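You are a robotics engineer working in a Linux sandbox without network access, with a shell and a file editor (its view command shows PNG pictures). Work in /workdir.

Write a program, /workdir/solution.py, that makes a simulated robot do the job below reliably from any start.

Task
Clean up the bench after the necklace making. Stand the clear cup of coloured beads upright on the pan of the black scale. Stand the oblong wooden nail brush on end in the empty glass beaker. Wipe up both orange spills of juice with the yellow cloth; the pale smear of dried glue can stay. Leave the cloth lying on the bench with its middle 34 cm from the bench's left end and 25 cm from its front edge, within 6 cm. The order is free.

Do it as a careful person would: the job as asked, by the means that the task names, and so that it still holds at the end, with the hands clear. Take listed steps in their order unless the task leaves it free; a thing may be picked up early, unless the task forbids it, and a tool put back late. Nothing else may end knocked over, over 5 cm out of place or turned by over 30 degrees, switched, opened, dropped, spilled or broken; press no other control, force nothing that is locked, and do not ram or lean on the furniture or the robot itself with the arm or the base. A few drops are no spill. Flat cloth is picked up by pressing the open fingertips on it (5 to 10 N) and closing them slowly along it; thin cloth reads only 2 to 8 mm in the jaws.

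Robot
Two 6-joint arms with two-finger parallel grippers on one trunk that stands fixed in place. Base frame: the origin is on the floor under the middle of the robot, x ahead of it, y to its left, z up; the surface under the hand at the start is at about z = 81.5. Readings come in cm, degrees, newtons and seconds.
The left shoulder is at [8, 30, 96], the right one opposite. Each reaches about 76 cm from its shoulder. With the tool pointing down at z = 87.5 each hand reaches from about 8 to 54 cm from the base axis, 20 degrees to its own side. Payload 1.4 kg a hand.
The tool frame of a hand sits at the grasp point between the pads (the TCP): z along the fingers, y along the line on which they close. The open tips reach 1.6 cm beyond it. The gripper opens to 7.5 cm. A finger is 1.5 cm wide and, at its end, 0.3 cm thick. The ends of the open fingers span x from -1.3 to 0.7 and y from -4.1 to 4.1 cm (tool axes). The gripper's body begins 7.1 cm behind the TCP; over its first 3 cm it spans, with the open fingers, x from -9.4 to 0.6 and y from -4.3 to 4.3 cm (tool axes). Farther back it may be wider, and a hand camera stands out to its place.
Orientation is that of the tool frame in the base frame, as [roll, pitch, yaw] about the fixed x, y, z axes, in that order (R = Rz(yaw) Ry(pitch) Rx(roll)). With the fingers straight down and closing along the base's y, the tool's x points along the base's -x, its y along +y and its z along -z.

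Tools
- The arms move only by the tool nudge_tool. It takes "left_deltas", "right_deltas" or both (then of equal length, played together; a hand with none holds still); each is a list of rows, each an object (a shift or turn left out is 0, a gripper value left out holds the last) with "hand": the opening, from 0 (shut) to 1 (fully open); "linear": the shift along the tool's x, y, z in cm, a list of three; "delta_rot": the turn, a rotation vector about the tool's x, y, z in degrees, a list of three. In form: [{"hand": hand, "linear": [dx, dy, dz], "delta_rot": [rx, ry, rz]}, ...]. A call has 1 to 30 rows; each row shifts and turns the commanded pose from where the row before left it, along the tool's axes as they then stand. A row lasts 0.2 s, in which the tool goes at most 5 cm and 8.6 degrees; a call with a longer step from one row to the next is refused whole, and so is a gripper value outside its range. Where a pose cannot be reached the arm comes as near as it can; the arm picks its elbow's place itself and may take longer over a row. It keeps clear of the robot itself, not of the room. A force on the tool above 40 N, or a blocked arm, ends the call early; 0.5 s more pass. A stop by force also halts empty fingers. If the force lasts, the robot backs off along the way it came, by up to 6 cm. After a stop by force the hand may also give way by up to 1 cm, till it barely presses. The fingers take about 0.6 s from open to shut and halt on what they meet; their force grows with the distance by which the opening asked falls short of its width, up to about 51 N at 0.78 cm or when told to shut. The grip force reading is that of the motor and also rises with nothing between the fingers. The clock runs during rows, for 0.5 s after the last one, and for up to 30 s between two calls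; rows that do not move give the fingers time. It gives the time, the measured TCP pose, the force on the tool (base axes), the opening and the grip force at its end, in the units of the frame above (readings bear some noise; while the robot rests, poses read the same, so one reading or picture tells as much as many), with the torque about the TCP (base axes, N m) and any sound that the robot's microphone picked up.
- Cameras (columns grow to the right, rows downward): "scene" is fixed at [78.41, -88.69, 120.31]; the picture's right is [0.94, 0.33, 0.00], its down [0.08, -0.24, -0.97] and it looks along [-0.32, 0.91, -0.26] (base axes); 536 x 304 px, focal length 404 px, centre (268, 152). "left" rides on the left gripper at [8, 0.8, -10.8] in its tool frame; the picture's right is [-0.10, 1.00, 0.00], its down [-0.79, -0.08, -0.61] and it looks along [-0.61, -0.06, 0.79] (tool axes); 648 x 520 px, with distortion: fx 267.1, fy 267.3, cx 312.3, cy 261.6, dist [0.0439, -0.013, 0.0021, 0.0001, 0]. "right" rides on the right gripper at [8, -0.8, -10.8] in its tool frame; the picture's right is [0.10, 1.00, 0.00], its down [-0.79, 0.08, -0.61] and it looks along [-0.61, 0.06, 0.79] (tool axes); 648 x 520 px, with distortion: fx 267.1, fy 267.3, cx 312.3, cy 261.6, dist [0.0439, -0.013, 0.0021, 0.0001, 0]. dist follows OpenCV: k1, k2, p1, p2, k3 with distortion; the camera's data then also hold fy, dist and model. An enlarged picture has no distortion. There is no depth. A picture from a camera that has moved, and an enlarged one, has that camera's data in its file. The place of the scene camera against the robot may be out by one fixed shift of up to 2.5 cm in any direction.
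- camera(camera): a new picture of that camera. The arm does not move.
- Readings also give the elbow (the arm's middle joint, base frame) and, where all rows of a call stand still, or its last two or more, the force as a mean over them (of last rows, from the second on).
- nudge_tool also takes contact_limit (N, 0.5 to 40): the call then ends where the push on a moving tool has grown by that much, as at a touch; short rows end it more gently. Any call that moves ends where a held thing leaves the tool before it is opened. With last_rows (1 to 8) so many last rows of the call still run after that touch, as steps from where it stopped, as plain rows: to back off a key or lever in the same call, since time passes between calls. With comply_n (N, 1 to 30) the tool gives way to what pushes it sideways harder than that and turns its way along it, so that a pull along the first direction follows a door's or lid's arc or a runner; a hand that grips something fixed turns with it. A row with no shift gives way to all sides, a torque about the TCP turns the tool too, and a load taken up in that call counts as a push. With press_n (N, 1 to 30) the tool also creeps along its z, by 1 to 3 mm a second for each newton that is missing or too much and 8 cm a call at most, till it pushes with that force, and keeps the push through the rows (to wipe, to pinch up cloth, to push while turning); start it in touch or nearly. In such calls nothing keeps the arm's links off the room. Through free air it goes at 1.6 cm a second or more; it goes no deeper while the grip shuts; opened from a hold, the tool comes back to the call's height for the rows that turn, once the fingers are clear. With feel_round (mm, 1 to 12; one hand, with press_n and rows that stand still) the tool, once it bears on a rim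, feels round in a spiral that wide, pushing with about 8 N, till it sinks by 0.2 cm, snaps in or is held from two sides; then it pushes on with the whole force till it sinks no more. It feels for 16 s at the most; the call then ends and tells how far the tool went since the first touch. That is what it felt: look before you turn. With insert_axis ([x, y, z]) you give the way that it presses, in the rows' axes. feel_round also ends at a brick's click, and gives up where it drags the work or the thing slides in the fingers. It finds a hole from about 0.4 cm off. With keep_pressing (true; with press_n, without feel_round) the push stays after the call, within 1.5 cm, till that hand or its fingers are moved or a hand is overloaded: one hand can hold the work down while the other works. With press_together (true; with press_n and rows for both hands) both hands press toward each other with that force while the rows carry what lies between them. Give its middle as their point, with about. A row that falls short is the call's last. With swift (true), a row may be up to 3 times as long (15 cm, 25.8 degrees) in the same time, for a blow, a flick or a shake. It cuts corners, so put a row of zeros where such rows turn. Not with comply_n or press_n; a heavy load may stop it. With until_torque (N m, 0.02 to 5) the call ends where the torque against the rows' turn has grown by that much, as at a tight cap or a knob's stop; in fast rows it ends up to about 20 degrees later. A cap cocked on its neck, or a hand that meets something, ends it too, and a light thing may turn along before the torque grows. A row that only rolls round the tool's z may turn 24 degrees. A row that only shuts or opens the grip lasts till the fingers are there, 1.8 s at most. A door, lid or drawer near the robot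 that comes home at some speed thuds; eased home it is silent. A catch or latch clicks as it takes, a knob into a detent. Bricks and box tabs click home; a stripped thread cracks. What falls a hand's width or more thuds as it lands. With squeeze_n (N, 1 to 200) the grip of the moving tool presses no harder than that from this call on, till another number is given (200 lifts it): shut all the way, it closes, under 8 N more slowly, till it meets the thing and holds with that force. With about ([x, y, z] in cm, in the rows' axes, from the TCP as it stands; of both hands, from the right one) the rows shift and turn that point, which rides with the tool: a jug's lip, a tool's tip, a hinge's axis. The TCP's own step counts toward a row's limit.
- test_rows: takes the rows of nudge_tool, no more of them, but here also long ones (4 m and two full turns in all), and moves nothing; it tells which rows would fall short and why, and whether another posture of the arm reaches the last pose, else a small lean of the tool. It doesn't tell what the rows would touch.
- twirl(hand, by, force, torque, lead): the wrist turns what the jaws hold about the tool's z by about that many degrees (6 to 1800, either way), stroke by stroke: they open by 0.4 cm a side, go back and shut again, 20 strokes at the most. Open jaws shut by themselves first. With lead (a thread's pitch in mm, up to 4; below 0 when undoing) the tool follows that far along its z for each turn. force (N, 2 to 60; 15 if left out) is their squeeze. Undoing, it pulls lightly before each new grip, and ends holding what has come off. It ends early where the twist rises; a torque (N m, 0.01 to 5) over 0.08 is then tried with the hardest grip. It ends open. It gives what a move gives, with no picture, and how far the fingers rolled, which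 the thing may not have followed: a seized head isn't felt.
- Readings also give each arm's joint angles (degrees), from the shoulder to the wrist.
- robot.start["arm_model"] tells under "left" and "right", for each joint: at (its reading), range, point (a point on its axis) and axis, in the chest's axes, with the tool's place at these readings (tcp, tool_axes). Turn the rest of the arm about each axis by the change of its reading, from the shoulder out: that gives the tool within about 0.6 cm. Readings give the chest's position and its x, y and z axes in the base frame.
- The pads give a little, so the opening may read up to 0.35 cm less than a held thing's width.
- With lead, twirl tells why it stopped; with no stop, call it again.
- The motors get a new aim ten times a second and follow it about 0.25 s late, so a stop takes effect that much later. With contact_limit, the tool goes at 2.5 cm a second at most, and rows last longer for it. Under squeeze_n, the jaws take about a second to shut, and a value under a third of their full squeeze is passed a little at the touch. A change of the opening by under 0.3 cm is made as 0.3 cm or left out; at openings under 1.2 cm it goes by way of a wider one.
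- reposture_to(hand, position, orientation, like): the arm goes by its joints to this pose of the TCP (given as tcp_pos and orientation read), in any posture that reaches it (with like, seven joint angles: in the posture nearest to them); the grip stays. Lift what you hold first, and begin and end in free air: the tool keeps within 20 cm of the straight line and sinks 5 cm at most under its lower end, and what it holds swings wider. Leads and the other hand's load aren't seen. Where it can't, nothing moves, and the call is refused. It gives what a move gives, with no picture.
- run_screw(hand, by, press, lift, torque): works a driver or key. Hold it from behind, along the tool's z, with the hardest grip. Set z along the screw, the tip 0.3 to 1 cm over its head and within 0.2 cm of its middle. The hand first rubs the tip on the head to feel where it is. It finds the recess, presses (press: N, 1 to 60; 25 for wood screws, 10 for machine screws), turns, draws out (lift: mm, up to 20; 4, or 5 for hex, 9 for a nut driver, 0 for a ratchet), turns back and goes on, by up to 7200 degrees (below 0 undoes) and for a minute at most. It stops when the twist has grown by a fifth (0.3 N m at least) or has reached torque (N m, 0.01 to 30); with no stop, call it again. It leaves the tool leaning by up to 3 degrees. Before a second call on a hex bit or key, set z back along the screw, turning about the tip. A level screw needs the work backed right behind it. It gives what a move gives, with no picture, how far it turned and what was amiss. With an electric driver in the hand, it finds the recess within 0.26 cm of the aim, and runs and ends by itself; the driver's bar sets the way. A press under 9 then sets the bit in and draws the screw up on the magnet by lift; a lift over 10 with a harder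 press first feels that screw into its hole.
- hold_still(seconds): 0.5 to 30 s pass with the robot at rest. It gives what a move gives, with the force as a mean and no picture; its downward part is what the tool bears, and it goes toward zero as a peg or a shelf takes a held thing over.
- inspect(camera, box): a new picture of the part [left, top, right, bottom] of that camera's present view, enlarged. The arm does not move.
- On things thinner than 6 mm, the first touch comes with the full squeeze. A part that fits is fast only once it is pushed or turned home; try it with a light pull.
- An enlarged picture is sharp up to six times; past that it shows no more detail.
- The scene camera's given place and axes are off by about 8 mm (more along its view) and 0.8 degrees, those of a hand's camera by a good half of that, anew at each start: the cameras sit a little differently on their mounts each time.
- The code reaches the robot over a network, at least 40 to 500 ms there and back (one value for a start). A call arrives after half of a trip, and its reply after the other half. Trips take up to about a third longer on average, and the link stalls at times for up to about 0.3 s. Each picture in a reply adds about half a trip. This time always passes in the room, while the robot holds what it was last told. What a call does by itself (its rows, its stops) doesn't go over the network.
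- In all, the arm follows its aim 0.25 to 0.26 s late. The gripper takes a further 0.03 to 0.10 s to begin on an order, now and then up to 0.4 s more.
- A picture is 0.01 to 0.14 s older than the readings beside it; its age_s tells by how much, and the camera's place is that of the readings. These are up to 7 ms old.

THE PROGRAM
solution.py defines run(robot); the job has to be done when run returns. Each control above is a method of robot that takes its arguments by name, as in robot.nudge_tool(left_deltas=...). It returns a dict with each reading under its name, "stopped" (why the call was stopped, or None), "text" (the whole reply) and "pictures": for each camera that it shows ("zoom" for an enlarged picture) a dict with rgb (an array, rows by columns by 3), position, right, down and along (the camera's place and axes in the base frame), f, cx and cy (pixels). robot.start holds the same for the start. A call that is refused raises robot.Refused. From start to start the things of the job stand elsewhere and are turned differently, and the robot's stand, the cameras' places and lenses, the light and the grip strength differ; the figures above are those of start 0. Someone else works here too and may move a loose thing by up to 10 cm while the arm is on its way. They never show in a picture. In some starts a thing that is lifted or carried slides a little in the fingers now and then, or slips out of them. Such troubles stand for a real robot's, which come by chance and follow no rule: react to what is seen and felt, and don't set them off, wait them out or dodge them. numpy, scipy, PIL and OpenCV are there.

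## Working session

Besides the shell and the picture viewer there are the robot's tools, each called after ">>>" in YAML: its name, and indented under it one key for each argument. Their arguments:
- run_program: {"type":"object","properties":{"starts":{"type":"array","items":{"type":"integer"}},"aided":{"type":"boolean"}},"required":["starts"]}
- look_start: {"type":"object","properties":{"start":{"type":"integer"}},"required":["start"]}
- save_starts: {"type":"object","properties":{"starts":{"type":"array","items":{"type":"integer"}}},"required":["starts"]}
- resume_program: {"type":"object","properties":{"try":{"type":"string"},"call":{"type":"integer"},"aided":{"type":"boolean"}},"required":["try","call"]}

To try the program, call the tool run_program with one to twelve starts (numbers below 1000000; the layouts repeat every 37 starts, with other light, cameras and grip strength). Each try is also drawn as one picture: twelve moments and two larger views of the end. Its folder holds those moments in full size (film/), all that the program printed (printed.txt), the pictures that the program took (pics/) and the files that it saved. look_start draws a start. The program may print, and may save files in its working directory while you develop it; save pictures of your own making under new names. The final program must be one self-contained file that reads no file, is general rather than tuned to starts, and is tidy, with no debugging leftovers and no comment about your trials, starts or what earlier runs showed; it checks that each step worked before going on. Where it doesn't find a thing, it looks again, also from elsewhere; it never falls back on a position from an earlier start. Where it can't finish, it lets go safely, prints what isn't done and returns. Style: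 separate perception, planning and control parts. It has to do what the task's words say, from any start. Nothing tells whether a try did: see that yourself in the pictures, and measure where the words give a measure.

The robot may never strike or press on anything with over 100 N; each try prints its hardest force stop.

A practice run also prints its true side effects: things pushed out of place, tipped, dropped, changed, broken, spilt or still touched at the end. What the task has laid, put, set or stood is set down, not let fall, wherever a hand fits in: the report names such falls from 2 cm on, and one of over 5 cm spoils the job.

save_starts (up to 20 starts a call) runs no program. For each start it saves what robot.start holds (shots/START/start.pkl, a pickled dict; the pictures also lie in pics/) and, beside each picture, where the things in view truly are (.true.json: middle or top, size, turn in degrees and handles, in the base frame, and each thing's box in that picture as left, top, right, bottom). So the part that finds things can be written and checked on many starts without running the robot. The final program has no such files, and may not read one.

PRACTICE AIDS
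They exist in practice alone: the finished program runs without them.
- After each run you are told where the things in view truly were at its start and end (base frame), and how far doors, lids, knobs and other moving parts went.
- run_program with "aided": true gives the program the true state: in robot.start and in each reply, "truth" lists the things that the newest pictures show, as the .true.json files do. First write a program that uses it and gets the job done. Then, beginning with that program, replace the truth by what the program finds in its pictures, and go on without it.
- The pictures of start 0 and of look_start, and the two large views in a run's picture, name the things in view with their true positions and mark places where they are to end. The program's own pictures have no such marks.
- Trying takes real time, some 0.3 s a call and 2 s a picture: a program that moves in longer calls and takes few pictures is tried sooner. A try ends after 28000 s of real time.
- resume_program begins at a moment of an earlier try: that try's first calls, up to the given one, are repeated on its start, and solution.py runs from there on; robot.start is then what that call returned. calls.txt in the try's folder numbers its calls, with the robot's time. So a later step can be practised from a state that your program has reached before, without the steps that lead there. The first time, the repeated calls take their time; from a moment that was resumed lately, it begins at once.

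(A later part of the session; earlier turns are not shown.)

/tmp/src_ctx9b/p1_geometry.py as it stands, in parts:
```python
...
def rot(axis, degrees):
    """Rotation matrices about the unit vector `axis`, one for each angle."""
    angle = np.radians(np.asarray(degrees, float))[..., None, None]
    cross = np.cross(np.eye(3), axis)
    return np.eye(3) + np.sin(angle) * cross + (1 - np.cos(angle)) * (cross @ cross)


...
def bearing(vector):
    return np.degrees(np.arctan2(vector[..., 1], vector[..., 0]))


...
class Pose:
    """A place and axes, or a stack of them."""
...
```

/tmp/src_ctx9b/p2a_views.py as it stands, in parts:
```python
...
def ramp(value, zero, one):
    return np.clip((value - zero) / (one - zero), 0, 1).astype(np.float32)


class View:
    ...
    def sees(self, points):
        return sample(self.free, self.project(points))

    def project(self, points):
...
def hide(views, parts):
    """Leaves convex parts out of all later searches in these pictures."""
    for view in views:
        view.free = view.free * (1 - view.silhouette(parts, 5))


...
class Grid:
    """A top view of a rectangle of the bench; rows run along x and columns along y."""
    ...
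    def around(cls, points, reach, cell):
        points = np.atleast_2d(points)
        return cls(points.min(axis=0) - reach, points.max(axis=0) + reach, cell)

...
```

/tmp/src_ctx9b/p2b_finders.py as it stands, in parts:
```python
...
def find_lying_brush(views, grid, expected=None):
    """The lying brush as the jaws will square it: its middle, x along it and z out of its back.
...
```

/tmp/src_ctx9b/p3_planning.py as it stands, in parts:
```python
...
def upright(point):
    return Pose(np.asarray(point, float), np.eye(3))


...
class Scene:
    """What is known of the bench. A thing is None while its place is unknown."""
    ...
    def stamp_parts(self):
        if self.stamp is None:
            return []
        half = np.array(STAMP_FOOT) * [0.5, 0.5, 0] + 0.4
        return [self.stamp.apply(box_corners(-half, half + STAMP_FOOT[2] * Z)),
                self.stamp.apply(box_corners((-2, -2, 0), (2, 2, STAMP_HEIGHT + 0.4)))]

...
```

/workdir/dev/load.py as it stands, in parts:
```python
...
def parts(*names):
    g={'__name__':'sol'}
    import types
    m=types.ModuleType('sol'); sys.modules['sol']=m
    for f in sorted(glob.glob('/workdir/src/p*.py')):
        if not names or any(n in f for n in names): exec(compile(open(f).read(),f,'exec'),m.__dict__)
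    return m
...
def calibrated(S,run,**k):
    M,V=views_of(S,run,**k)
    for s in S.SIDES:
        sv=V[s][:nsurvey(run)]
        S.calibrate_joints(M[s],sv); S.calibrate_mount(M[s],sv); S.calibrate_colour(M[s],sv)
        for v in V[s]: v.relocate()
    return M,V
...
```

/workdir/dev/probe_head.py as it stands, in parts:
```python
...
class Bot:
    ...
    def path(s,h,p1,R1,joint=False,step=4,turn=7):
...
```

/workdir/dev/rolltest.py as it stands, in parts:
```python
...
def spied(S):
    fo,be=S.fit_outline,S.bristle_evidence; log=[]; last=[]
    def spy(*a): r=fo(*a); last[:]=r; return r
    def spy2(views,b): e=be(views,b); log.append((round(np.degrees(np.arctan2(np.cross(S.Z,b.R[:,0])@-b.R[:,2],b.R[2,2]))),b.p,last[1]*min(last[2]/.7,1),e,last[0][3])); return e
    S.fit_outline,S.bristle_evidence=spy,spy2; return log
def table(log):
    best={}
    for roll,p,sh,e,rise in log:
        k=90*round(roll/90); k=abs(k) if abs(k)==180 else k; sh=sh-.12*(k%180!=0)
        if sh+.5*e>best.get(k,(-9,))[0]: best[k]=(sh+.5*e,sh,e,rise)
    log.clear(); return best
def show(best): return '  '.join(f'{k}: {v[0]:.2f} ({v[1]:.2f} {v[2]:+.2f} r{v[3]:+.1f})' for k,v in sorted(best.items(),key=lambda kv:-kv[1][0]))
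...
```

View /workdir/view/a.png

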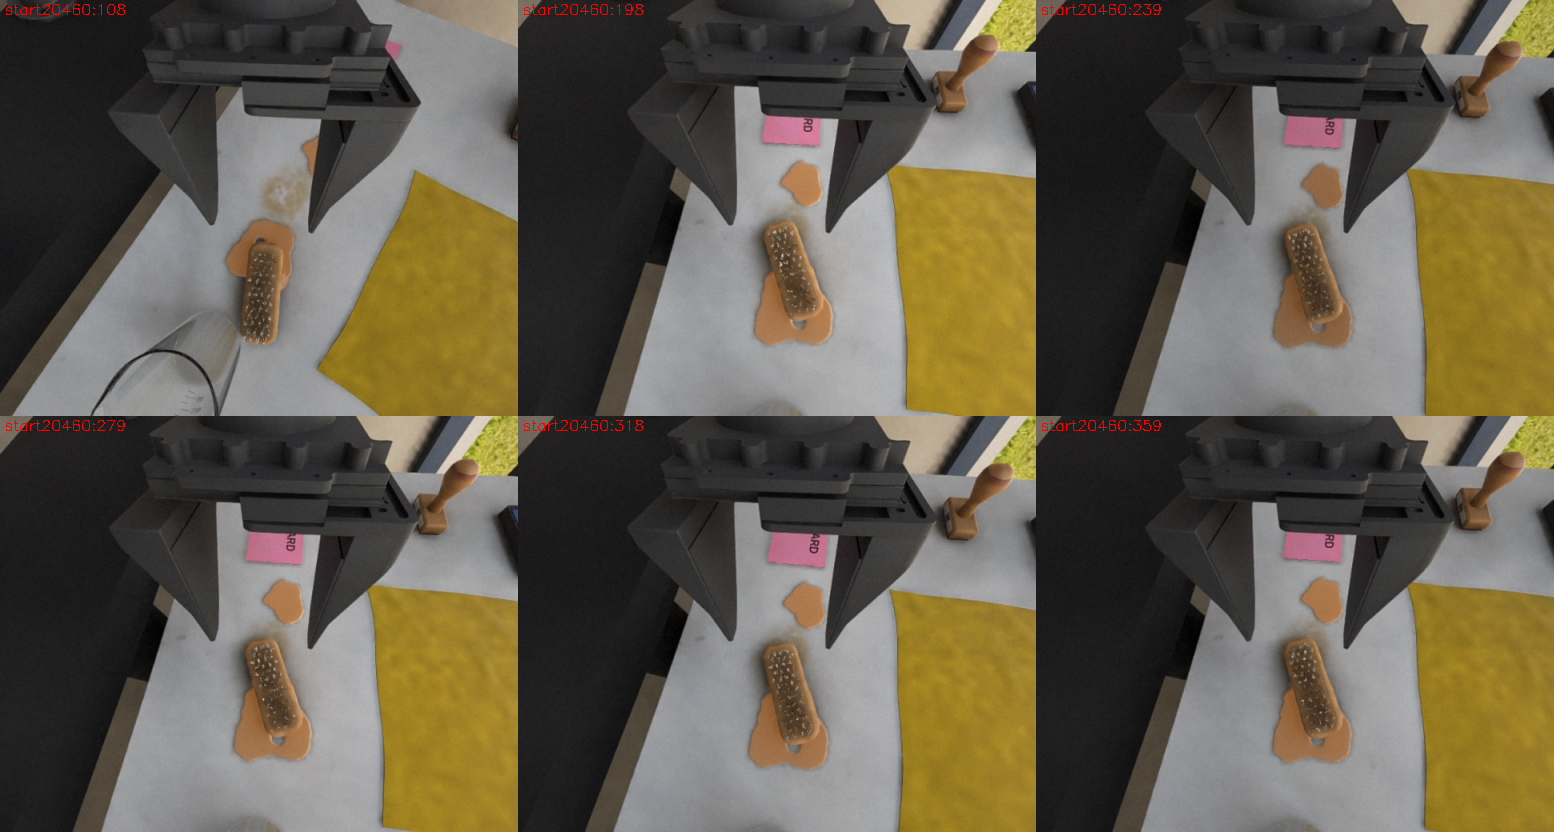

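```bash
cd /workdir; cat dev/brushtest.py dev/rolltest.py dev/survroll.py dev/survtest.py; cat runs/035_start20460/out.txt | cut -c1-200 | head -60
```

```text
"""brushtest.py [runs]: the lying-brush finder on cached close looks, against what the run found"""
import sys,warnings,time; sys.path.insert(0,'/workdir/dev'); warnings.simplefilter('ignore')
from rolltest import *
S=parts(); log=spied(S); rows=[]
for f in sorted(glob.glob('/tmp/br/*.pkl')):
    run=os.path.basename(f)[:-4]
    if sys.argv[1:] and not any(run.endswith(a) for a in sys.argv[1:]): continue
    M,looks=pickle.load(open(f,'rb'))
    for c,(p,s,j,o),pose,stamp,was in looks:
        if abs(pose[1,2])>.5 or len(was) and np.linalg.norm(was-pose[0])>12: continue
        v=S.View({**p,'rgb':cv2.imdecode(p['rgb'],1)},M[s],j,o); e=S.Pose(pose[0],np.transpose([pose[1],np.cross(pose[2],pose[1]),pose[2]]))
        if len(stamp): S.hide([v],S.Scene(stamp=S.upright(stamp)).stamp_parts())
        t=time.time(); b=S.find_lying_brush([v],S.Grid.around(e.p,16,.2),e); t=time.time()-t; T=table(log)
        d=9 if b is None or not len(was) else np.linalg.norm(b.p-was); own=T.get(0,[0])[0]; other=max([x[0] for k,x in T.items() if k]+[0])
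        rows.append((d,own,own-other,T.get(180,(0,0,-1))[2],t))
        if d>.3 or own<.72 or own-other<.2: print(run,c,'was',was,'now',None if b is None else b.p,show(T),flush=True)
print(len(rows),np.percentile(rows,[0,10,50,90,100],axis=0).T)
"""rolltest.py : scores of each roll for the awkward brushes of run 032"""
import sys,warnings,time; sys.path.insert(0,'/workdir/dev'); warnings.simplefilter('ignore')
from load import *
def spied(S):
    fo,be=S.fit_outline,S.bristle_evidence; log=[]; last=[]
    def spy(*a): r=fo(*a); last[:]=r; return r
    def spy2(views,b): e=be(views,b); log.append((round(np.degrees(np.arctan2(np.cross(S.Z,b.R[:,0])@-b.R[:,2],b.R[2,2]))),b.p,last[1]*min(last[2]/.7,1),e,last[0][3])); return e
    S.fit_outline,S.bristle_evidence=spy,spy2; return log
def table(log):
    best={}
    for roll,p,sh,e,rise in log:
        k=90*round(roll/90); k=abs(k) if abs(k)==180 else k; sh=sh-.12*(k%180!=0)
        if sh+.5*e>best.get(k,(-9,))[0]: best[k]=(sh+.5*e,sh,e,rise)
    log.clear(); return best
def show(best): return '  '.join(f'{k}: {v[0]:.2f} ({v[1]:.2f} {v[2]:+.2f} r{v[3]:+.1f})' for k,v in sorted(best.items(),key=lambda kv:-kv[1][0]))
if __name__=='__main__':
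  S=parts(); log=spied(S)
  for run,svs,cs in (('032_start20172',[(92,123),(131,161),(171,202),(205,236)],[127,166,241,279,320,361]),('032_start20460',[(75,106),(146,177),(211,241)],[111,116,182,184,246,248])):
    calls=[int(l.split()[0]) for l in open(f'/workdir/runs/{run}/calls.txt') if 'camera' in l]
    for a,z in svs:
        M,V=plain(S,run,keep=[c for c in calls if a<=c<=z]); vs=[v for s in V for v in V[s] if a<=v.call<=z]
        S.hide(vs,S.Scene(stamp=S.upright([53,30,81.5])).stamp_parts()); t=time.time()
        b=S.find_brush(vs,S.Grid((19,-45),(62,30),.3)); print(run,a,b and (b.p,b.R[:,2].round(1)),show(table(log)),round(time.time()-t,1))
    M,V=plain(S,run,keep=cs,opening={c:6.2 for c in cs})
    for v in [v for s in V for v in V[s] if v.call in cs]:
        t=time.time(); r=S.find_lying_brush([v],S.Grid.around(b.p,16,.2),b); print('  ',v.call,r and (r.p,r.R[:,2].round(1)),show(table(log)),round(time.time()-t,1))
"""survroll.py runs.. : margin of the right roll in first surveys"""
import sys,warnings,time,gc; sys.path.insert(0,'/workdir/dev'); warnings.simplefilter('ignore')
from rolltest import *
S=parts(); log=spied(S); rows=[]
for d in sys.argv[1:]:
    run=os.path.basename(d); n=int(run.split('start')[1]); M,V=calibrated(S,run,limit=40); vs=[v for s in V for v in V[s][:8]]
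    sh=shift(n); b=S.find_lying_brush(vs,S.Grid((19+sh[0],-62),(82,41+sh[1]),.3)); T=table(log); own=T.get(0,[0])[0]; other=max([x[0] for k,x in T.items() if k]+[0])
    e=9 if b is None else np.linalg.norm(b.p[:2]-truth(n)['nail brush']['centre'][:2]); rows.append((e,own,own-other))
    if e>1.2 or own<.75 or own-other<.15: print(run,round(e,1),show(T),flush=True)
    del M,V,vs; gc.collect()
print(len(rows),np.percentile(rows,[0,10,50,90,100],axis=0).T)
"""survtest.py [runs...] : first survey of each run against the truth"""
import sys,warnings,re; sys.path.insert(0,'/workdir/dev'); warnings.simplefilter('ignore')
from load import *
from multiprocessing import Pool
def one(run):
    S=parts(); S.print=print if os.environ.get('V') else lambda *a:None
    n=int(run.split('start')[1]); T=truth(n)
    M,V=calibrated(S,run,limit=45); k=nsurvey(run); views=V['left'][:k]+V['right'][:k]
    job=S.Job.__new__(S.Job); job.scene=S.Scene(); job.models=list(M.values())
    try: job.perceive(views)
    except S.Trouble as t: return f'{run} {t}'
    sc=job.scene; out=run.ljust(13); sh=shift(n)
    def e(name,p,t):
        if p is None: return f' {name} NONE!!!'
        d=np.linalg.norm(np.asarray(p)[:2]-np.asarray(t)[:2]); return f' {name} {d:.1f}'+('!!!' if d>1.5 else '')
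    out+=e('corner',sc.corner,np.array([20,40,0])+sh)+e('scale',sc.scale and sc.scale.p,np.array([60,-23,0])+sh)+e('cup',sc.cup,T['bead cup']['centre'])
    out+=e('beaker',sc.beaker,T['lab beaker']['centre'])+e('brush',sc.brush and sc.brush.p,T['nail brush']['centre'])+e('stamp',sc.stamp and sc.stamp.p,np.array([53,30,0])+sh)
    out+=e('cloth',None if sc.cloth is None else sc.cloth.mean(0),T['cleaning cloth']['centre'])
    out+=e('spills',None if sc.spills is None else sc.spills.mean(0),np.array([34.1,8.5,0])+sh)+(f' {len(sc.spills)*.09:.0f}' if sc.spills is not None else '')+(' INBEAKER!!!' if sc.brush_in_beaker else '')
    return out+e('card',None if sc.card is None else sc.card.mean(0),np.array([32,27,0])+sh)
if __name__=='__main__':
    runs=sys.argv[1:] or sorted(os.path.basename(r) for r in glob.glob('/workdir/runs/*_start*') if int(os.path.basename(r)[:3])>=9 and os.path.exists(r+'/rec.pkl') and os.path.basename(r)[:3] not in ('010','011','012','013'))
    if os.environ.get("V"):
        for r in runs: print(one(r))
        sys.exit()
    with Pool(os.cpu_count()) as p:
        for o in p.imap(one,runs): print(o)
[20 28s] left [ 0.42  0.    0.   -0.51 -0.51  1.04] [ 0.04  0.08 -0.18] [171. 173. 176.]
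[36 47s] right [ 0.61  0.    0.    0.08  0.39 -3.39] [ 0.04 -0.43  0.14] [170. 171. 171.]
[36 47s] scale [ 59.47 -37.98  81.5 ] 16
[36 47s] cup [ 41.12 -41.13  81.5 ] 16
[36 47s] cloth [55.99 -9.16 81.5 ] 16
[36 47s] beaker [ 33.48 -24.22  90.68] 16
[36 47s] survey: in beaker False brush (array([44.69, 20.03, 83.2 ]), array([-0.1 ,  0.99,  0.  ]), array([0., 0., 1.])) stamp [52.9 14.8 81.5] card [32.08 11.78 81.5 ]
[36 47s] cup plan right 1.25 short [-0.3   0.04  1.8 ]
[39 59s] cup [ 41.01 -40.94  81.5 ] 1
[42 62s] cup [ 41.21 -40.9   81.5 ] 1
[44 68s] cup grip 0.47 17.3
[54 87s] cup [ 61.36 -37.64  83.3 ] 1
[59 97s] brush [44.58 19.63 83.2 ] 1
[61 101s] brush [44.56 19.61 83.2 ] 1
[64 108s] brush grip 3.5 51.5
[66 110s] held brush 3.5 (array([ 2.82, -0.12,  1.6 ]), array([ 0.35, -0.68,  1.19]))
[66 110s] practice drop at row 18 of 39
[67 116s] Looking again: practice drop.
[105 164s] scale [ 59.42 -37.75  81.5 ] 16
[105 164s] cup [ 60.44 -37.69  83.3 ] 16
[105 164s] cloth [56.   -9.17 81.5 ] 16
[105 164s] beaker [ 33.41 -24.2   90.76] 16
[105 164s] survey: in beaker False brush (array([ 33.5 , -13.97,  83.2 ]), array([-0.43,  0.9 ,  0.  ]), array([ 0.,  0., -1.])) stamp [52.8 14.7 81.5] card [32.08 11.78 81.5 ]
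[108 178s] brush not seen 1
[108 178s] Looking again: the brush is out of sight.
[145 227s] scale [ 59.47 -37.77  81.5 ] 16
[145 227s] cup [ 59.97 -37.29  83.3 ] 16
[145 227s] cloth [56.02 -9.07 81.5 ] 16
[145 227s] beaker [ 33.55 -24.31  90.65] 16
[145 227s] survey: in beaker False brush (array([ 34.98, -16.13,  83.2 ]), array([-0.39,  0.92,  0.  ]), array([ 0.,  0., -1.])) stamp [53.  14.6 81.5] card [32.08 11.78 81.5 ]
[148 240s] brush [ 35.33 -16.18  83.2 ] 1
[151 246s] brush [ 35.37 -16.34  83.2 ] 1
[156 254s] brush grip 3.55 51.4
[158 256s] held brush 3.55 (array([ 2.97, -0.07,  1.45]), array([-0.02, -2.52,  1.02]))
[158 256s] practice drop at row 13 of 28
[159 260s] Looking again: the right arm stopped: stopped in row 8 (right hand): the held thing left the tool; the commanded pose is now the measured one.
[194 303s] scale [ 59.64 -37.89  81.5 ] 16
[194 303s] cup [ 61.23 -37.98  83.3 ] 16
[194 303s] cloth [55.98 -9.16 81.5 ] 16
[194 303s] beaker [ 33.51 -24.22  90.71] 16
[194 303s] survey: in beaker False brush (array([ 31.91, -10.65,  83.2 ]), array([0.01, 1.  , 0.  ]), array([ 0., -0., -1.])) stamp [52.9 14.8 81.5] card [32.08 11.78 81.5 ]
[198 316s] brush not seen 1
[198 316s] Looking again: the brush is out of sight.
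[235 365s] scale [ 59.45 -37.68  81.5 ] 16
[235 365s] cup [ 60.39 -37.72  83.3 ] 16
[235 365s] cloth [55.96 -9.11 81.5 ] 16
[235 365s] beaker [ 33.43 -24.21  90.77] 16
[235 365s] survey: in beaker False brush (array([ 31.8 , -10.69,  83.2 ]), array([-0.,  1.,  0.]), array([ 0.,  0., -1.])) stamp [52.8 14.7 81.5] card [32.08 11.78 81.5 ]
[239 379s] brush not seen 1
[239 379s] Looking again: the brush is out of sight.
[276 428s] scale [ 59.51 -37.73  81.5 ] 16
[276 428s] cup [ 59.99 -37.26  83.3 ] 16
[276 428s] cloth [55.98 -9.08 81.5 ] 16
[276 428s] beaker [ 33.1  -24.05  90.89] 16
[276 428s] survey: in beaker False brush (array([ 32.16, -10.57,  83.2 ]), array([-0.01,  1.  ,  0.  ]), array([ 0.,  0., -1.])) stamp [53.  14.6 81.5] card [32.08 11.78 81.5 ]
[279 439s] brush not seen 1
[279 439s] Looking again: the brush is out of sight.
[314 485s] scale [ 59.64 -37.91  81.5 ] 16
[314 485s] cup [ 61.23 -38.01  83.3 ] 16
[314 485s] cloth [55.94 -9.17 81.5 ] 16
```

```bash
cd /workdir; cat > /tmp/a.py <<'E'
import sys; sys.path.insert(0,'/workdir/dev')
from load import *
S=parts()
M,V=calibrated(S,'035_start20460',keep=lambda i,n:i in (108,198) or 160<i<196)
vs=V['left']+V['right']
print([(v.side,v.call) for v in vs])
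rows=[]
for v in vs:
    if v.call in (108,198) or (v.call>160 and v.sees(np.array([[33,-10,83.]]))[0]>.5):
        c,r=v.project(np.array([33,-12,83.])).astype(int); h=110 if v.call in (108,198) else 55
        def cut(im):
            im=cv2.copyMakeBorder(im,h,h,h,h,0); return cv2.resize(im[r:r+2*h,c:c+2*h],(240,240),interpolation=cv2.INTER_CUBIC)
        g=lambda x:cv2.cvtColor((np.clip(x,0,1)*255).astype(np.uint8),cv2.COLOR_GRAY2BGR)
        blue=cv2.GaussianBlur(v.balanced,(0,0),.7)
        rows.append(np.vstack([cut(v.rgb[...,::-1].copy()),cut(g(v.saturation)),cut(g(v.value/1.3)),cut(g(-np.log(blue[...,2]+.1)/1.5))]))
cv2.imwrite('view/a.png',np.hstack(rows[:7]))
E
python3 /tmp/a.py
```

```text
[('left', 5), ('left', 7), ('left', 9), ('left', 11), ('left', 13), ('left', 15), ('left', 17), ('left', 19), ('left', 163), ('left', 165), ('left', 167), ('left', 169), ('left', 171), ('left', 173), ('left', 175), ('left', 177), ('right', 21), ('right', 23), ('right', 25), ('right', 27), ('right', 29), ('right', 31), ('right', 33), ('right', 35), ('right', 39), ('right', 108), ('right', 179), ('right', 181), ('right', 183), ('right', 185), ('right', 187), ('right', 189), ('right', 191), ('right', 193), ('right', 198)]
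```

View /workdir/view/a.png

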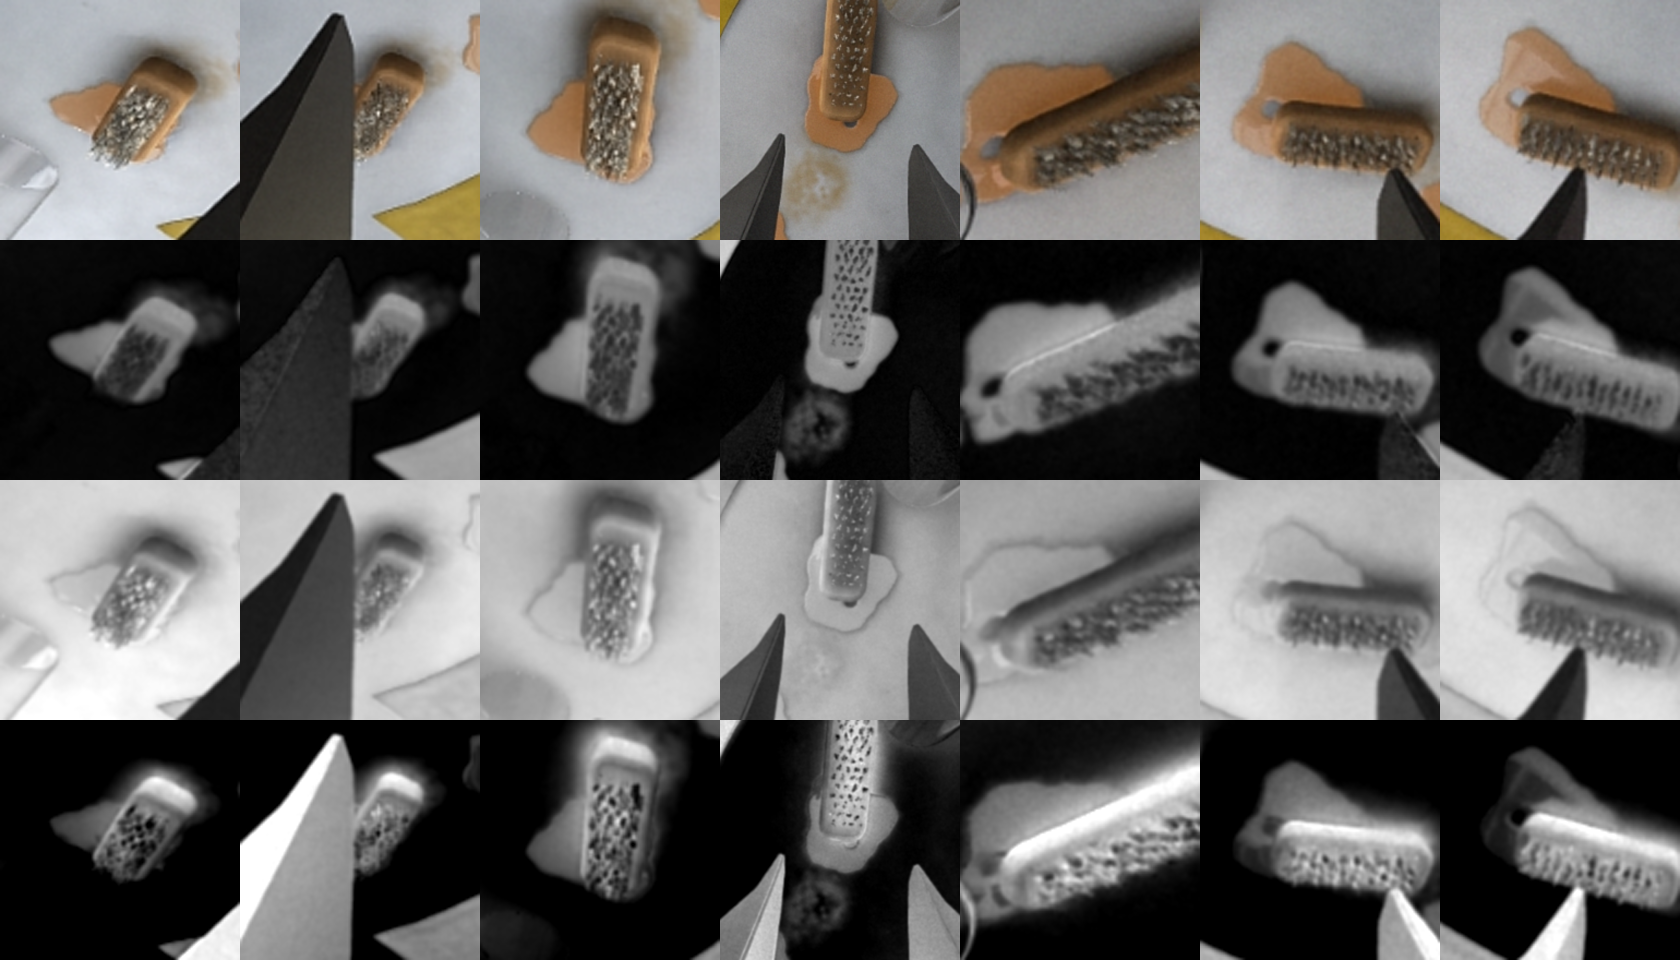

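```bash
cd /workdir; cat > /tmp/b.py <<'E'
import sys,time,warnings; sys.path.insert(0,'/workdir/dev'); warnings.simplefilter('ignore')
from rolltest import *
S=parts(); log=spied(S)
orange=S.is_orange
def dark(lo,hi,k):
    def f(view):
        round_it=cv2.morphologyEx(cv2.blur(view.value,(5,5)),cv2.MORPH_CLOSE,np.ones((k,k),np.uint8))
        return orange(view)*S.ramp(view.value/(round_it+1e-3),lo,hi)
    return f
M,V=calibrated(S,'035_start20460',keep=lambda i,n:i in (108,198,239,279,148,151,59,61) or 160<i<236 or 68<i<106)
vs=V['left']+V['right']
for name,f in (('orange',orange),('d1',dark(.95,.8,81)),('d2',dark(.98,.85,81)),('d3',dark(1.0,.7,81))):
    S.is_orange=f; print(name)
    for a,z in ((0,37),(68,106),(160,195),(199,236)):
        w=[v for v in vs if a<v.call<z]; S.hide(w,S.Scene(stamp=S.upright([53,15,81.5])).stamp_parts()); t=time.time()
        b=S.find_lying_brush(w,S.Grid((19,-45),(62,26),.3)); print(' ',a,b and (b.p,S.bearing(b.R[:,0]).round()),show(table(log)),round(time.time()-t,1))
    for c,e in ((59,(44.6,20,96)),(61,(44.6,20,96)),(108,(33.5,-14,115)),(148,(35,-16.1,113)),(151,(35,-16.1,113)),(198,(31.9,-10.6,90)),(239,(31.9,-10.6,90))):
        v=[v for v in vs if v.call==c]; E=S.Pose(np.array([*e[:2],83.2]),S.rot(S.Z,e[2])); t=time.time()
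        b=S.find_lying_brush(v,S.Grid.around(E.p,16,.2),E); print('  c',c,b and (b.p,S.bearing(b.R[:,0]).round()),show(table(log)),round(time.time()-t,1))
E
python3 /tmp/b.py
```

```text
orange
  0 (array([44.7 , 20.01, 83.2 ]), np.float64(96.0)) 0: 1.00 (1.00 +0.00 r+0.3)  -90: 0.88 (0.88 +0.00 r+0.3)  180: 0.53 (1.00 -0.93 r+1.1)  90: 0.48 (0.75 -0.55 r+0.6) 2.0
  68 (array([ 34.13, -14.34,  83.2 ]), np.float64(115.0)) 180: 0.86 (0.62 +0.48 r+0.2)  0: 0.67 (0.67 +0.00 r+0.3)  90: 0.63 (0.45 +0.36 r+0.2)  -90: 0.52 (0.50 +0.04 r+0.1) 1.9
  160 (array([ 31.91, -10.65,  83.2 ]), np.float64(90.0)) 180: 0.96 (0.66 +0.59 r+0.3)  0: 0.70 (0.70 +0.00 r-0.0)  -90: 0.62 (0.55 +0.14 r-0.0)  90: 0.11 (0.47 -0.71 r+0.0) 2.0
  199 (array([ 31.8, -10.7,  83.2]), np.float64(90.0)) 180: 0.96 (0.65 +0.61 r+0.2)  0: 0.73 (0.73 +0.00 r-0.0)  -90: 0.65 (0.57 +0.14 r+0.0)  90: 0.21 (0.54 -0.66 r+0.2) 1.9
  c 59 (array([44.58, 19.63, 83.2 ]), np.float64(95.0)) 0: 1.00 (1.00 +0.00 r+0.4)  180: 0.11 (0.60 -0.98 r+0.6) 1.8
  c 61 (array([44.56, 19.61, 83.2 ]), np.float64(94.0)) 0: 1.00 (1.00 +0.00 r+0.3)  180: 0.15 (0.58 -0.86 r+1.1) 1.8
  c 108 None 0: 0.50 (0.50 +0.00 r+0.3)  90: 0.38 (0.34 +0.08 r+0.1) 1.4
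  c 148 (array([ 35.33, -16.18,  83.2 ]), np.float64(106.0)) 180: 0.84 (0.52 +0.63 r+0.2)  0: 0.52 (0.52 +0.00 r+0.1)  90: 0.48 (0.40 +0.14 r+0.1)  -90: 0.37 (0.41 -0.07 r+0.2) 1.5
  c 151 (array([ 35.38, -16.33,  83.2 ]), np.float64(106.0)) 180: 0.78 (0.47 +0.61 r+0.2)  0: 0.47 (0.47 +0.00 r+0.0)  90: 0.40 (0.35 +0.09 r+0.3) 1.5
  c 198 None 0: 0.55 (0.55 +0.00 r+0.3)  180: 0.45 (0.49 -0.07 r+0.1)  -90: 0.40 (0.38 +0.06 r+0.1)  90: 0.36 (0.41 -0.09 r+0.1) 1.5
  c 239 None 180: 0.48 (0.48 +0.02 r+0.0)  -90: 0.42 (0.37 +0.10 r+0.2)  90: 0.36 (0.41 -0.10 r+0.2) 1.5
d1
  0 (array([44.62, 19.62, 83.2 ]), np.float64(95.0)) 0: 0.94 (0.94 +0.00 r-0.1)  -90: 0.82 (0.82 -0.00 r+0.1)  180: 0.47 (0.94 -0.95 r+0.5)  90: 0.40 (0.51 -0.22 r+0.0) 2.4
  68 (array([ 34.67, -15.37,  83.2 ]), np.float64(115.0)) 180: 0.93 (0.60 +0.67 r+0.0)  0: 0.64 (0.64 +0.00 r+0.4)  90: 0.62 (0.51 +0.22 r+0.3)  -90: 0.54 (0.50 +0.08 r+0.3) 2.6
  160 (array([ 33.12, -10.29,  83.2 ]), np.float64(113.0)) 180: 1.35 (0.90 +0.90 r+0.2)  90: 0.85 (0.80 +0.09 r-0.0)  -90: 0.84 (0.72 +0.24 r-0.1)  0: 0.82 (0.82 +0.00 r-0.2) 2.6
  199 (array([32.08, -9.83, 83.2 ]), np.float64(92.0)) 180: 0.99 (0.60 +0.77 r+0.2)  0: 0.88 (0.88 +0.00 r-0.2)  -90: 0.78 (0.72 +0.11 r+0.0)  90: 0.27 (0.47 -0.40 r+0.2) 2.3
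  c 59 (array([45.1 , 19.62, 83.2 ]), np.float64(95.0)) -90: 0.68 (0.60 +0.16 r+0.3)  0: 0.68 (0.68 +0.00 r-0.4)  90: 0.64 (0.61 +0.04 r+0.2)  180: 0.17 (0.67 -1.00 r+0.3) 1.8
  c 61 (array([44.42, 19.73, 83.2 ]), np.float64(94.0)) 0: 0.76 (0.76 +0.00 r-0.6)  -90: 0.74 (0.67 +0.15 r+0.4)  90: 0.68 (0.67 +0.03 r+0.3)  180: 0.23 (0.73 -1.00 r+0.4) 1.8
  c 108 (array([ 34.65, -16.38,  83.2 ]), np.float64(115.0)) 180: 1.31 (0.82 +0.96 r-0.5)  -90: 0.73 (0.69 +0.07 r-0.3)  90: 0.58 (0.67 -0.17 r-0.3)  0: 0.49 (0.49 +0.00 r-0.8) 1.9
  c 148 (array([ 34.59, -16.39,  83.2 ]), np.float64(115.0)) 180: 1.35 (0.87 +0.95 r-0.7)  -90: 0.79 (0.75 +0.09 r-0.4)  90: 0.70 (0.76 -0.13 r-0.4)  0: 0.60 (0.60 +0.00 r-1.1) 2.0
  c 151 (array([ 34.63, -16.38,  83.2 ]), np.float64(114.0)) 180: 1.25 (0.77 +0.96 r-0.4)  -90: 0.74 (0.73 +0.02 r-0.7)  90: 0.60 (0.67 -0.14 r-0.7)  0: 0.52 (0.52 +0.00 r-1.2) 2.0
  c 198 (array([32.52, -9.59, 83.2 ]), np.float64(114.0)) 180: 1.24 (0.84 +0.81 r-0.3)  -90: 0.80 (0.72 +0.16 r-0.3)  0: 0.79 (0.79 +0.00 r-1.1)  90: 0.66 (0.74 -0.16 r-0.3) 2.0
  c 239 (array([32.51, -9.68, 83.2 ]), np.float64(112.0)) 180: 1.21 (0.78 +0.86 r-0.1)  -90: 0.67 (0.59 +0.17 r-0.4)  0: 0.64 (0.64 +0.00 r-0.9)  90: 0.47 (0.55 -0.14 r-0.4) 2.0
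d2
  0 (array([44.62, 19.62, 83.2 ]), np.float64(95.0)) 0: 1.00 (1.00 +0.00 r-0.1)  -90: 0.88 (0.88 -0.00 r+0.1)  90: 0.59 (0.86 -0.55 r+0.5)  180: 0.52 (1.00 -0.95 r+0.6) 3.0
  68 (array([ 35.08, -17.33,  83.2 ]), np.float64(115.0)) 180: 1.12 (0.68 +0.88 r-0.0)  0: 0.67 (0.67 +0.00 r+0.4)  -90: 0.56 (0.54 +0.05 r+0.5)  90: 0.54 (0.53 +0.02 r+0.1) 3.0
  160 (array([ 32.2, -10.3,  83.2]), np.float64(93.0)) 180: 0.99 (0.62 +0.74 r+0.0)  0: 0.62 (0.62 +0.00 r+0.0)  -90: 0.54 (0.46 +0.15 r+0.0)  90: 0.13 (0.40 -0.54 r+0.1) 2.9
  199 (array([ 31.82, -10.69,  83.2 ]), np.float64(90.0)) 180: 0.98 (0.68 +0.61 r+0.1)  0: 0.70 (0.70 +0.00 r+0.0)  -90: 0.59 (0.51 +0.15 r-0.0)  90: 0.19 (0.54 -0.69 r+0.2) 2.7
  c 59 (array([44.43, 19.62, 83.2 ]), np.float64(94.0)) 0: 0.84 (0.84 +0.00 r-0.5)  -90: 0.82 (0.74 +0.16 r+0.3)  90: 0.80 (0.77 +0.06 r+0.2)  180: 0.31 (0.81 -1.00 r+0.3) 2.0
  c 61 (array([45.08, 19.63, 83.2 ]), np.float64(94.0)) -90: 0.84 (0.77 +0.15 r+0.4)  0: 0.81 (0.81 +0.00 r-0.4)  90: 0.76 (0.74 +0.03 r+0.3)  180: 0.29 (0.79 -1.00 r+0.4) 2.1
  c 108 (array([ 34.64, -16.39,  83.2 ]), np.float64(116.0)) 180: 1.25 (0.78 +0.94 r-0.3)  -90: 0.70 (0.66 +0.07 r-0.1)  90: 0.60 (0.69 -0.16 r-0.1)  0: 0.58 (0.58 +0.00 r-0.7) 2.1
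  c 148 (array([ 34.56, -16.27,  83.2 ]), np.float64(115.0)) 180: 1.31 (0.85 +0.92 r-0.2)  -90: 0.79 (0.75 +0.09 r-0.4)  90: 0.71 (0.78 -0.15 r-0.4)  0: 0.62 (0.62 +0.00 r-1.0) 2.1
  c 151 (array([ 34.64, -16.4 ,  83.2 ]), np.float64(115.0)) 180: 1.33 (0.84 +0.97 r-0.3)  -90: 0.82 (0.81 +0.01 r-0.4)  90: 0.66 (0.74 -0.16 r-0.3)  0: 0.64 (0.64 +0.00 r-0.8) 2.1
  c 198 (array([32.55, -9.62, 83.2 ]), np.float64(114.0)) 180: 1.28 (0.86 +0.84 r-0.1)  0: 0.86 (0.86 +0.00 r-1.0)  -90: 0.82 (0.74 +0.16 r-0.4)  90: 0.71 (0.78 -0.14 r-0.3) 1.8
  c 239 (array([32.55, -9.69, 83.2 ]), np.float64(113.0)) 180: 1.18 (0.75 +0.87 r-0.0)  0: 0.56 (0.56 +0.00 r-0.5)  -90: 0.51 (0.41 +0.20 r+0.1)  90: 0.38 (0.44 -0.13 r+0.1) 1.8
d3
  0 (array([44.6, 19.6, 83.2]), np.float64(95.0)) 0: 0.94 (0.94 +0.00 r-0.0)  -90: 0.81 (0.81 -0.00 r+0.2)  180: 0.46 (0.93 -0.95 r+0.6)  90: 0.30 (0.48 -0.35 r+0.0) 2.5
  68 (array([ 34.71, -15.42,  83.2 ]), np.float64(115.0)) 180: 1.08 (0.74 +0.67 r+0.0)  90: 0.79 (0.57 +0.44 r+0.1)  0: 0.75 (0.75 +0.00 r+0.2)  -90: 0.67 (0.63 +0.08 r+0.2) 3.0
  160 (array([ 33.15, -10.24,  83.2 ]), np.float64(114.0)) 180: 1.36 (0.90 +0.90 r+0.2)  -90: 0.89 (0.74 +0.30 r-0.1)  90: 0.84 (0.79 +0.10 r-0.1)  0: 0.82 (0.82 +0.00 r-0.3) 2.5
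  199 (array([32.06, -9.81, 83.2 ]), np.float64(92.0)) 180: 0.94 (0.56 +0.76 r+0.2)  0: 0.88 (0.88 +0.00 r-0.2)  -90: 0.73 (0.67 +0.11 r+0.0)  90: 0.22 (0.44 -0.44 r+0.1) 2.2
  c 59 (array([44.45, 19.6 , 83.2 ]), np.float64(94.0)) 0: 0.74 (0.74 +0.00 r-0.3)  -90: 0.72 (0.64 +0.16 r+0.2)  90: 0.68 (0.64 +0.07 r+0.2)  180: 0.21 (0.71 -1.00 r+0.3) 2.1
  c 61 (array([45.08, 19.6 , 83.2 ]), np.float64(94.0)) -90: 0.78 (0.70 +0.15 r+0.4)  0: 0.76 (0.76 +0.00 r-0.6)  90: 0.71 (0.70 +0.03 r+0.3)  180: 0.24 (0.74 -1.00 r+0.4) 2.0
  c 108 (array([ 34.67, -16.38,  83.2 ]), np.float64(114.0)) 180: 1.37 (0.88 +0.98 r-0.6)  -90: 0.72 (0.68 +0.07 r-0.3)  90: 0.59 (0.67 -0.16 r-0.4)  0: 0.53 (0.53 +0.00 r-0.9) 2.1
  c 148 (array([ 34.59, -16.25,  83.2 ]), np.float64(114.0)) 180: 1.37 (0.90 +0.93 r-0.5)  -90: 0.78 (0.73 +0.09 r-0.5)  0: 0.69 (0.69 +0.00 r-1.2)  90: 0.67 (0.75 -0.15 r-0.4) 2.2
  c 151 (array([ 34.49, -16.23,  83.2 ]), np.float64(114.0)) 180: 1.29 (0.80 +0.97 r-0.8)  0: 0.56 (0.56 +0.00 r-0.3)  90: 0.56 (0.62 -0.12 r-0.6)  -90: 0.46 (0.56 -0.20 r-0.2) 2.2
  c 198 (array([32.51, -9.53, 83.2 ]), np.float64(114.0)) 180: 1.28 (0.89 +0.79 r-0.3)  -90: 0.81 (0.73 +0.15 r-0.2)  0: 0.80 (0.80 +0.00 r-1.1)  90: 0.64 (0.72 -0.16 r-0.3) 2.0
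  c 239 (array([32.55, -9.62, 83.2 ]), np.float64(113.0)) 180: 1.33 (0.89 +0.88 r-0.2)  -90: 0.80 (0.71 +0.17 r-0.4)  0: 0.76 (0.76 +0.00 r-1.1)  90: 0.61 (0.67 -0.13 r-0.4) 1.9
```

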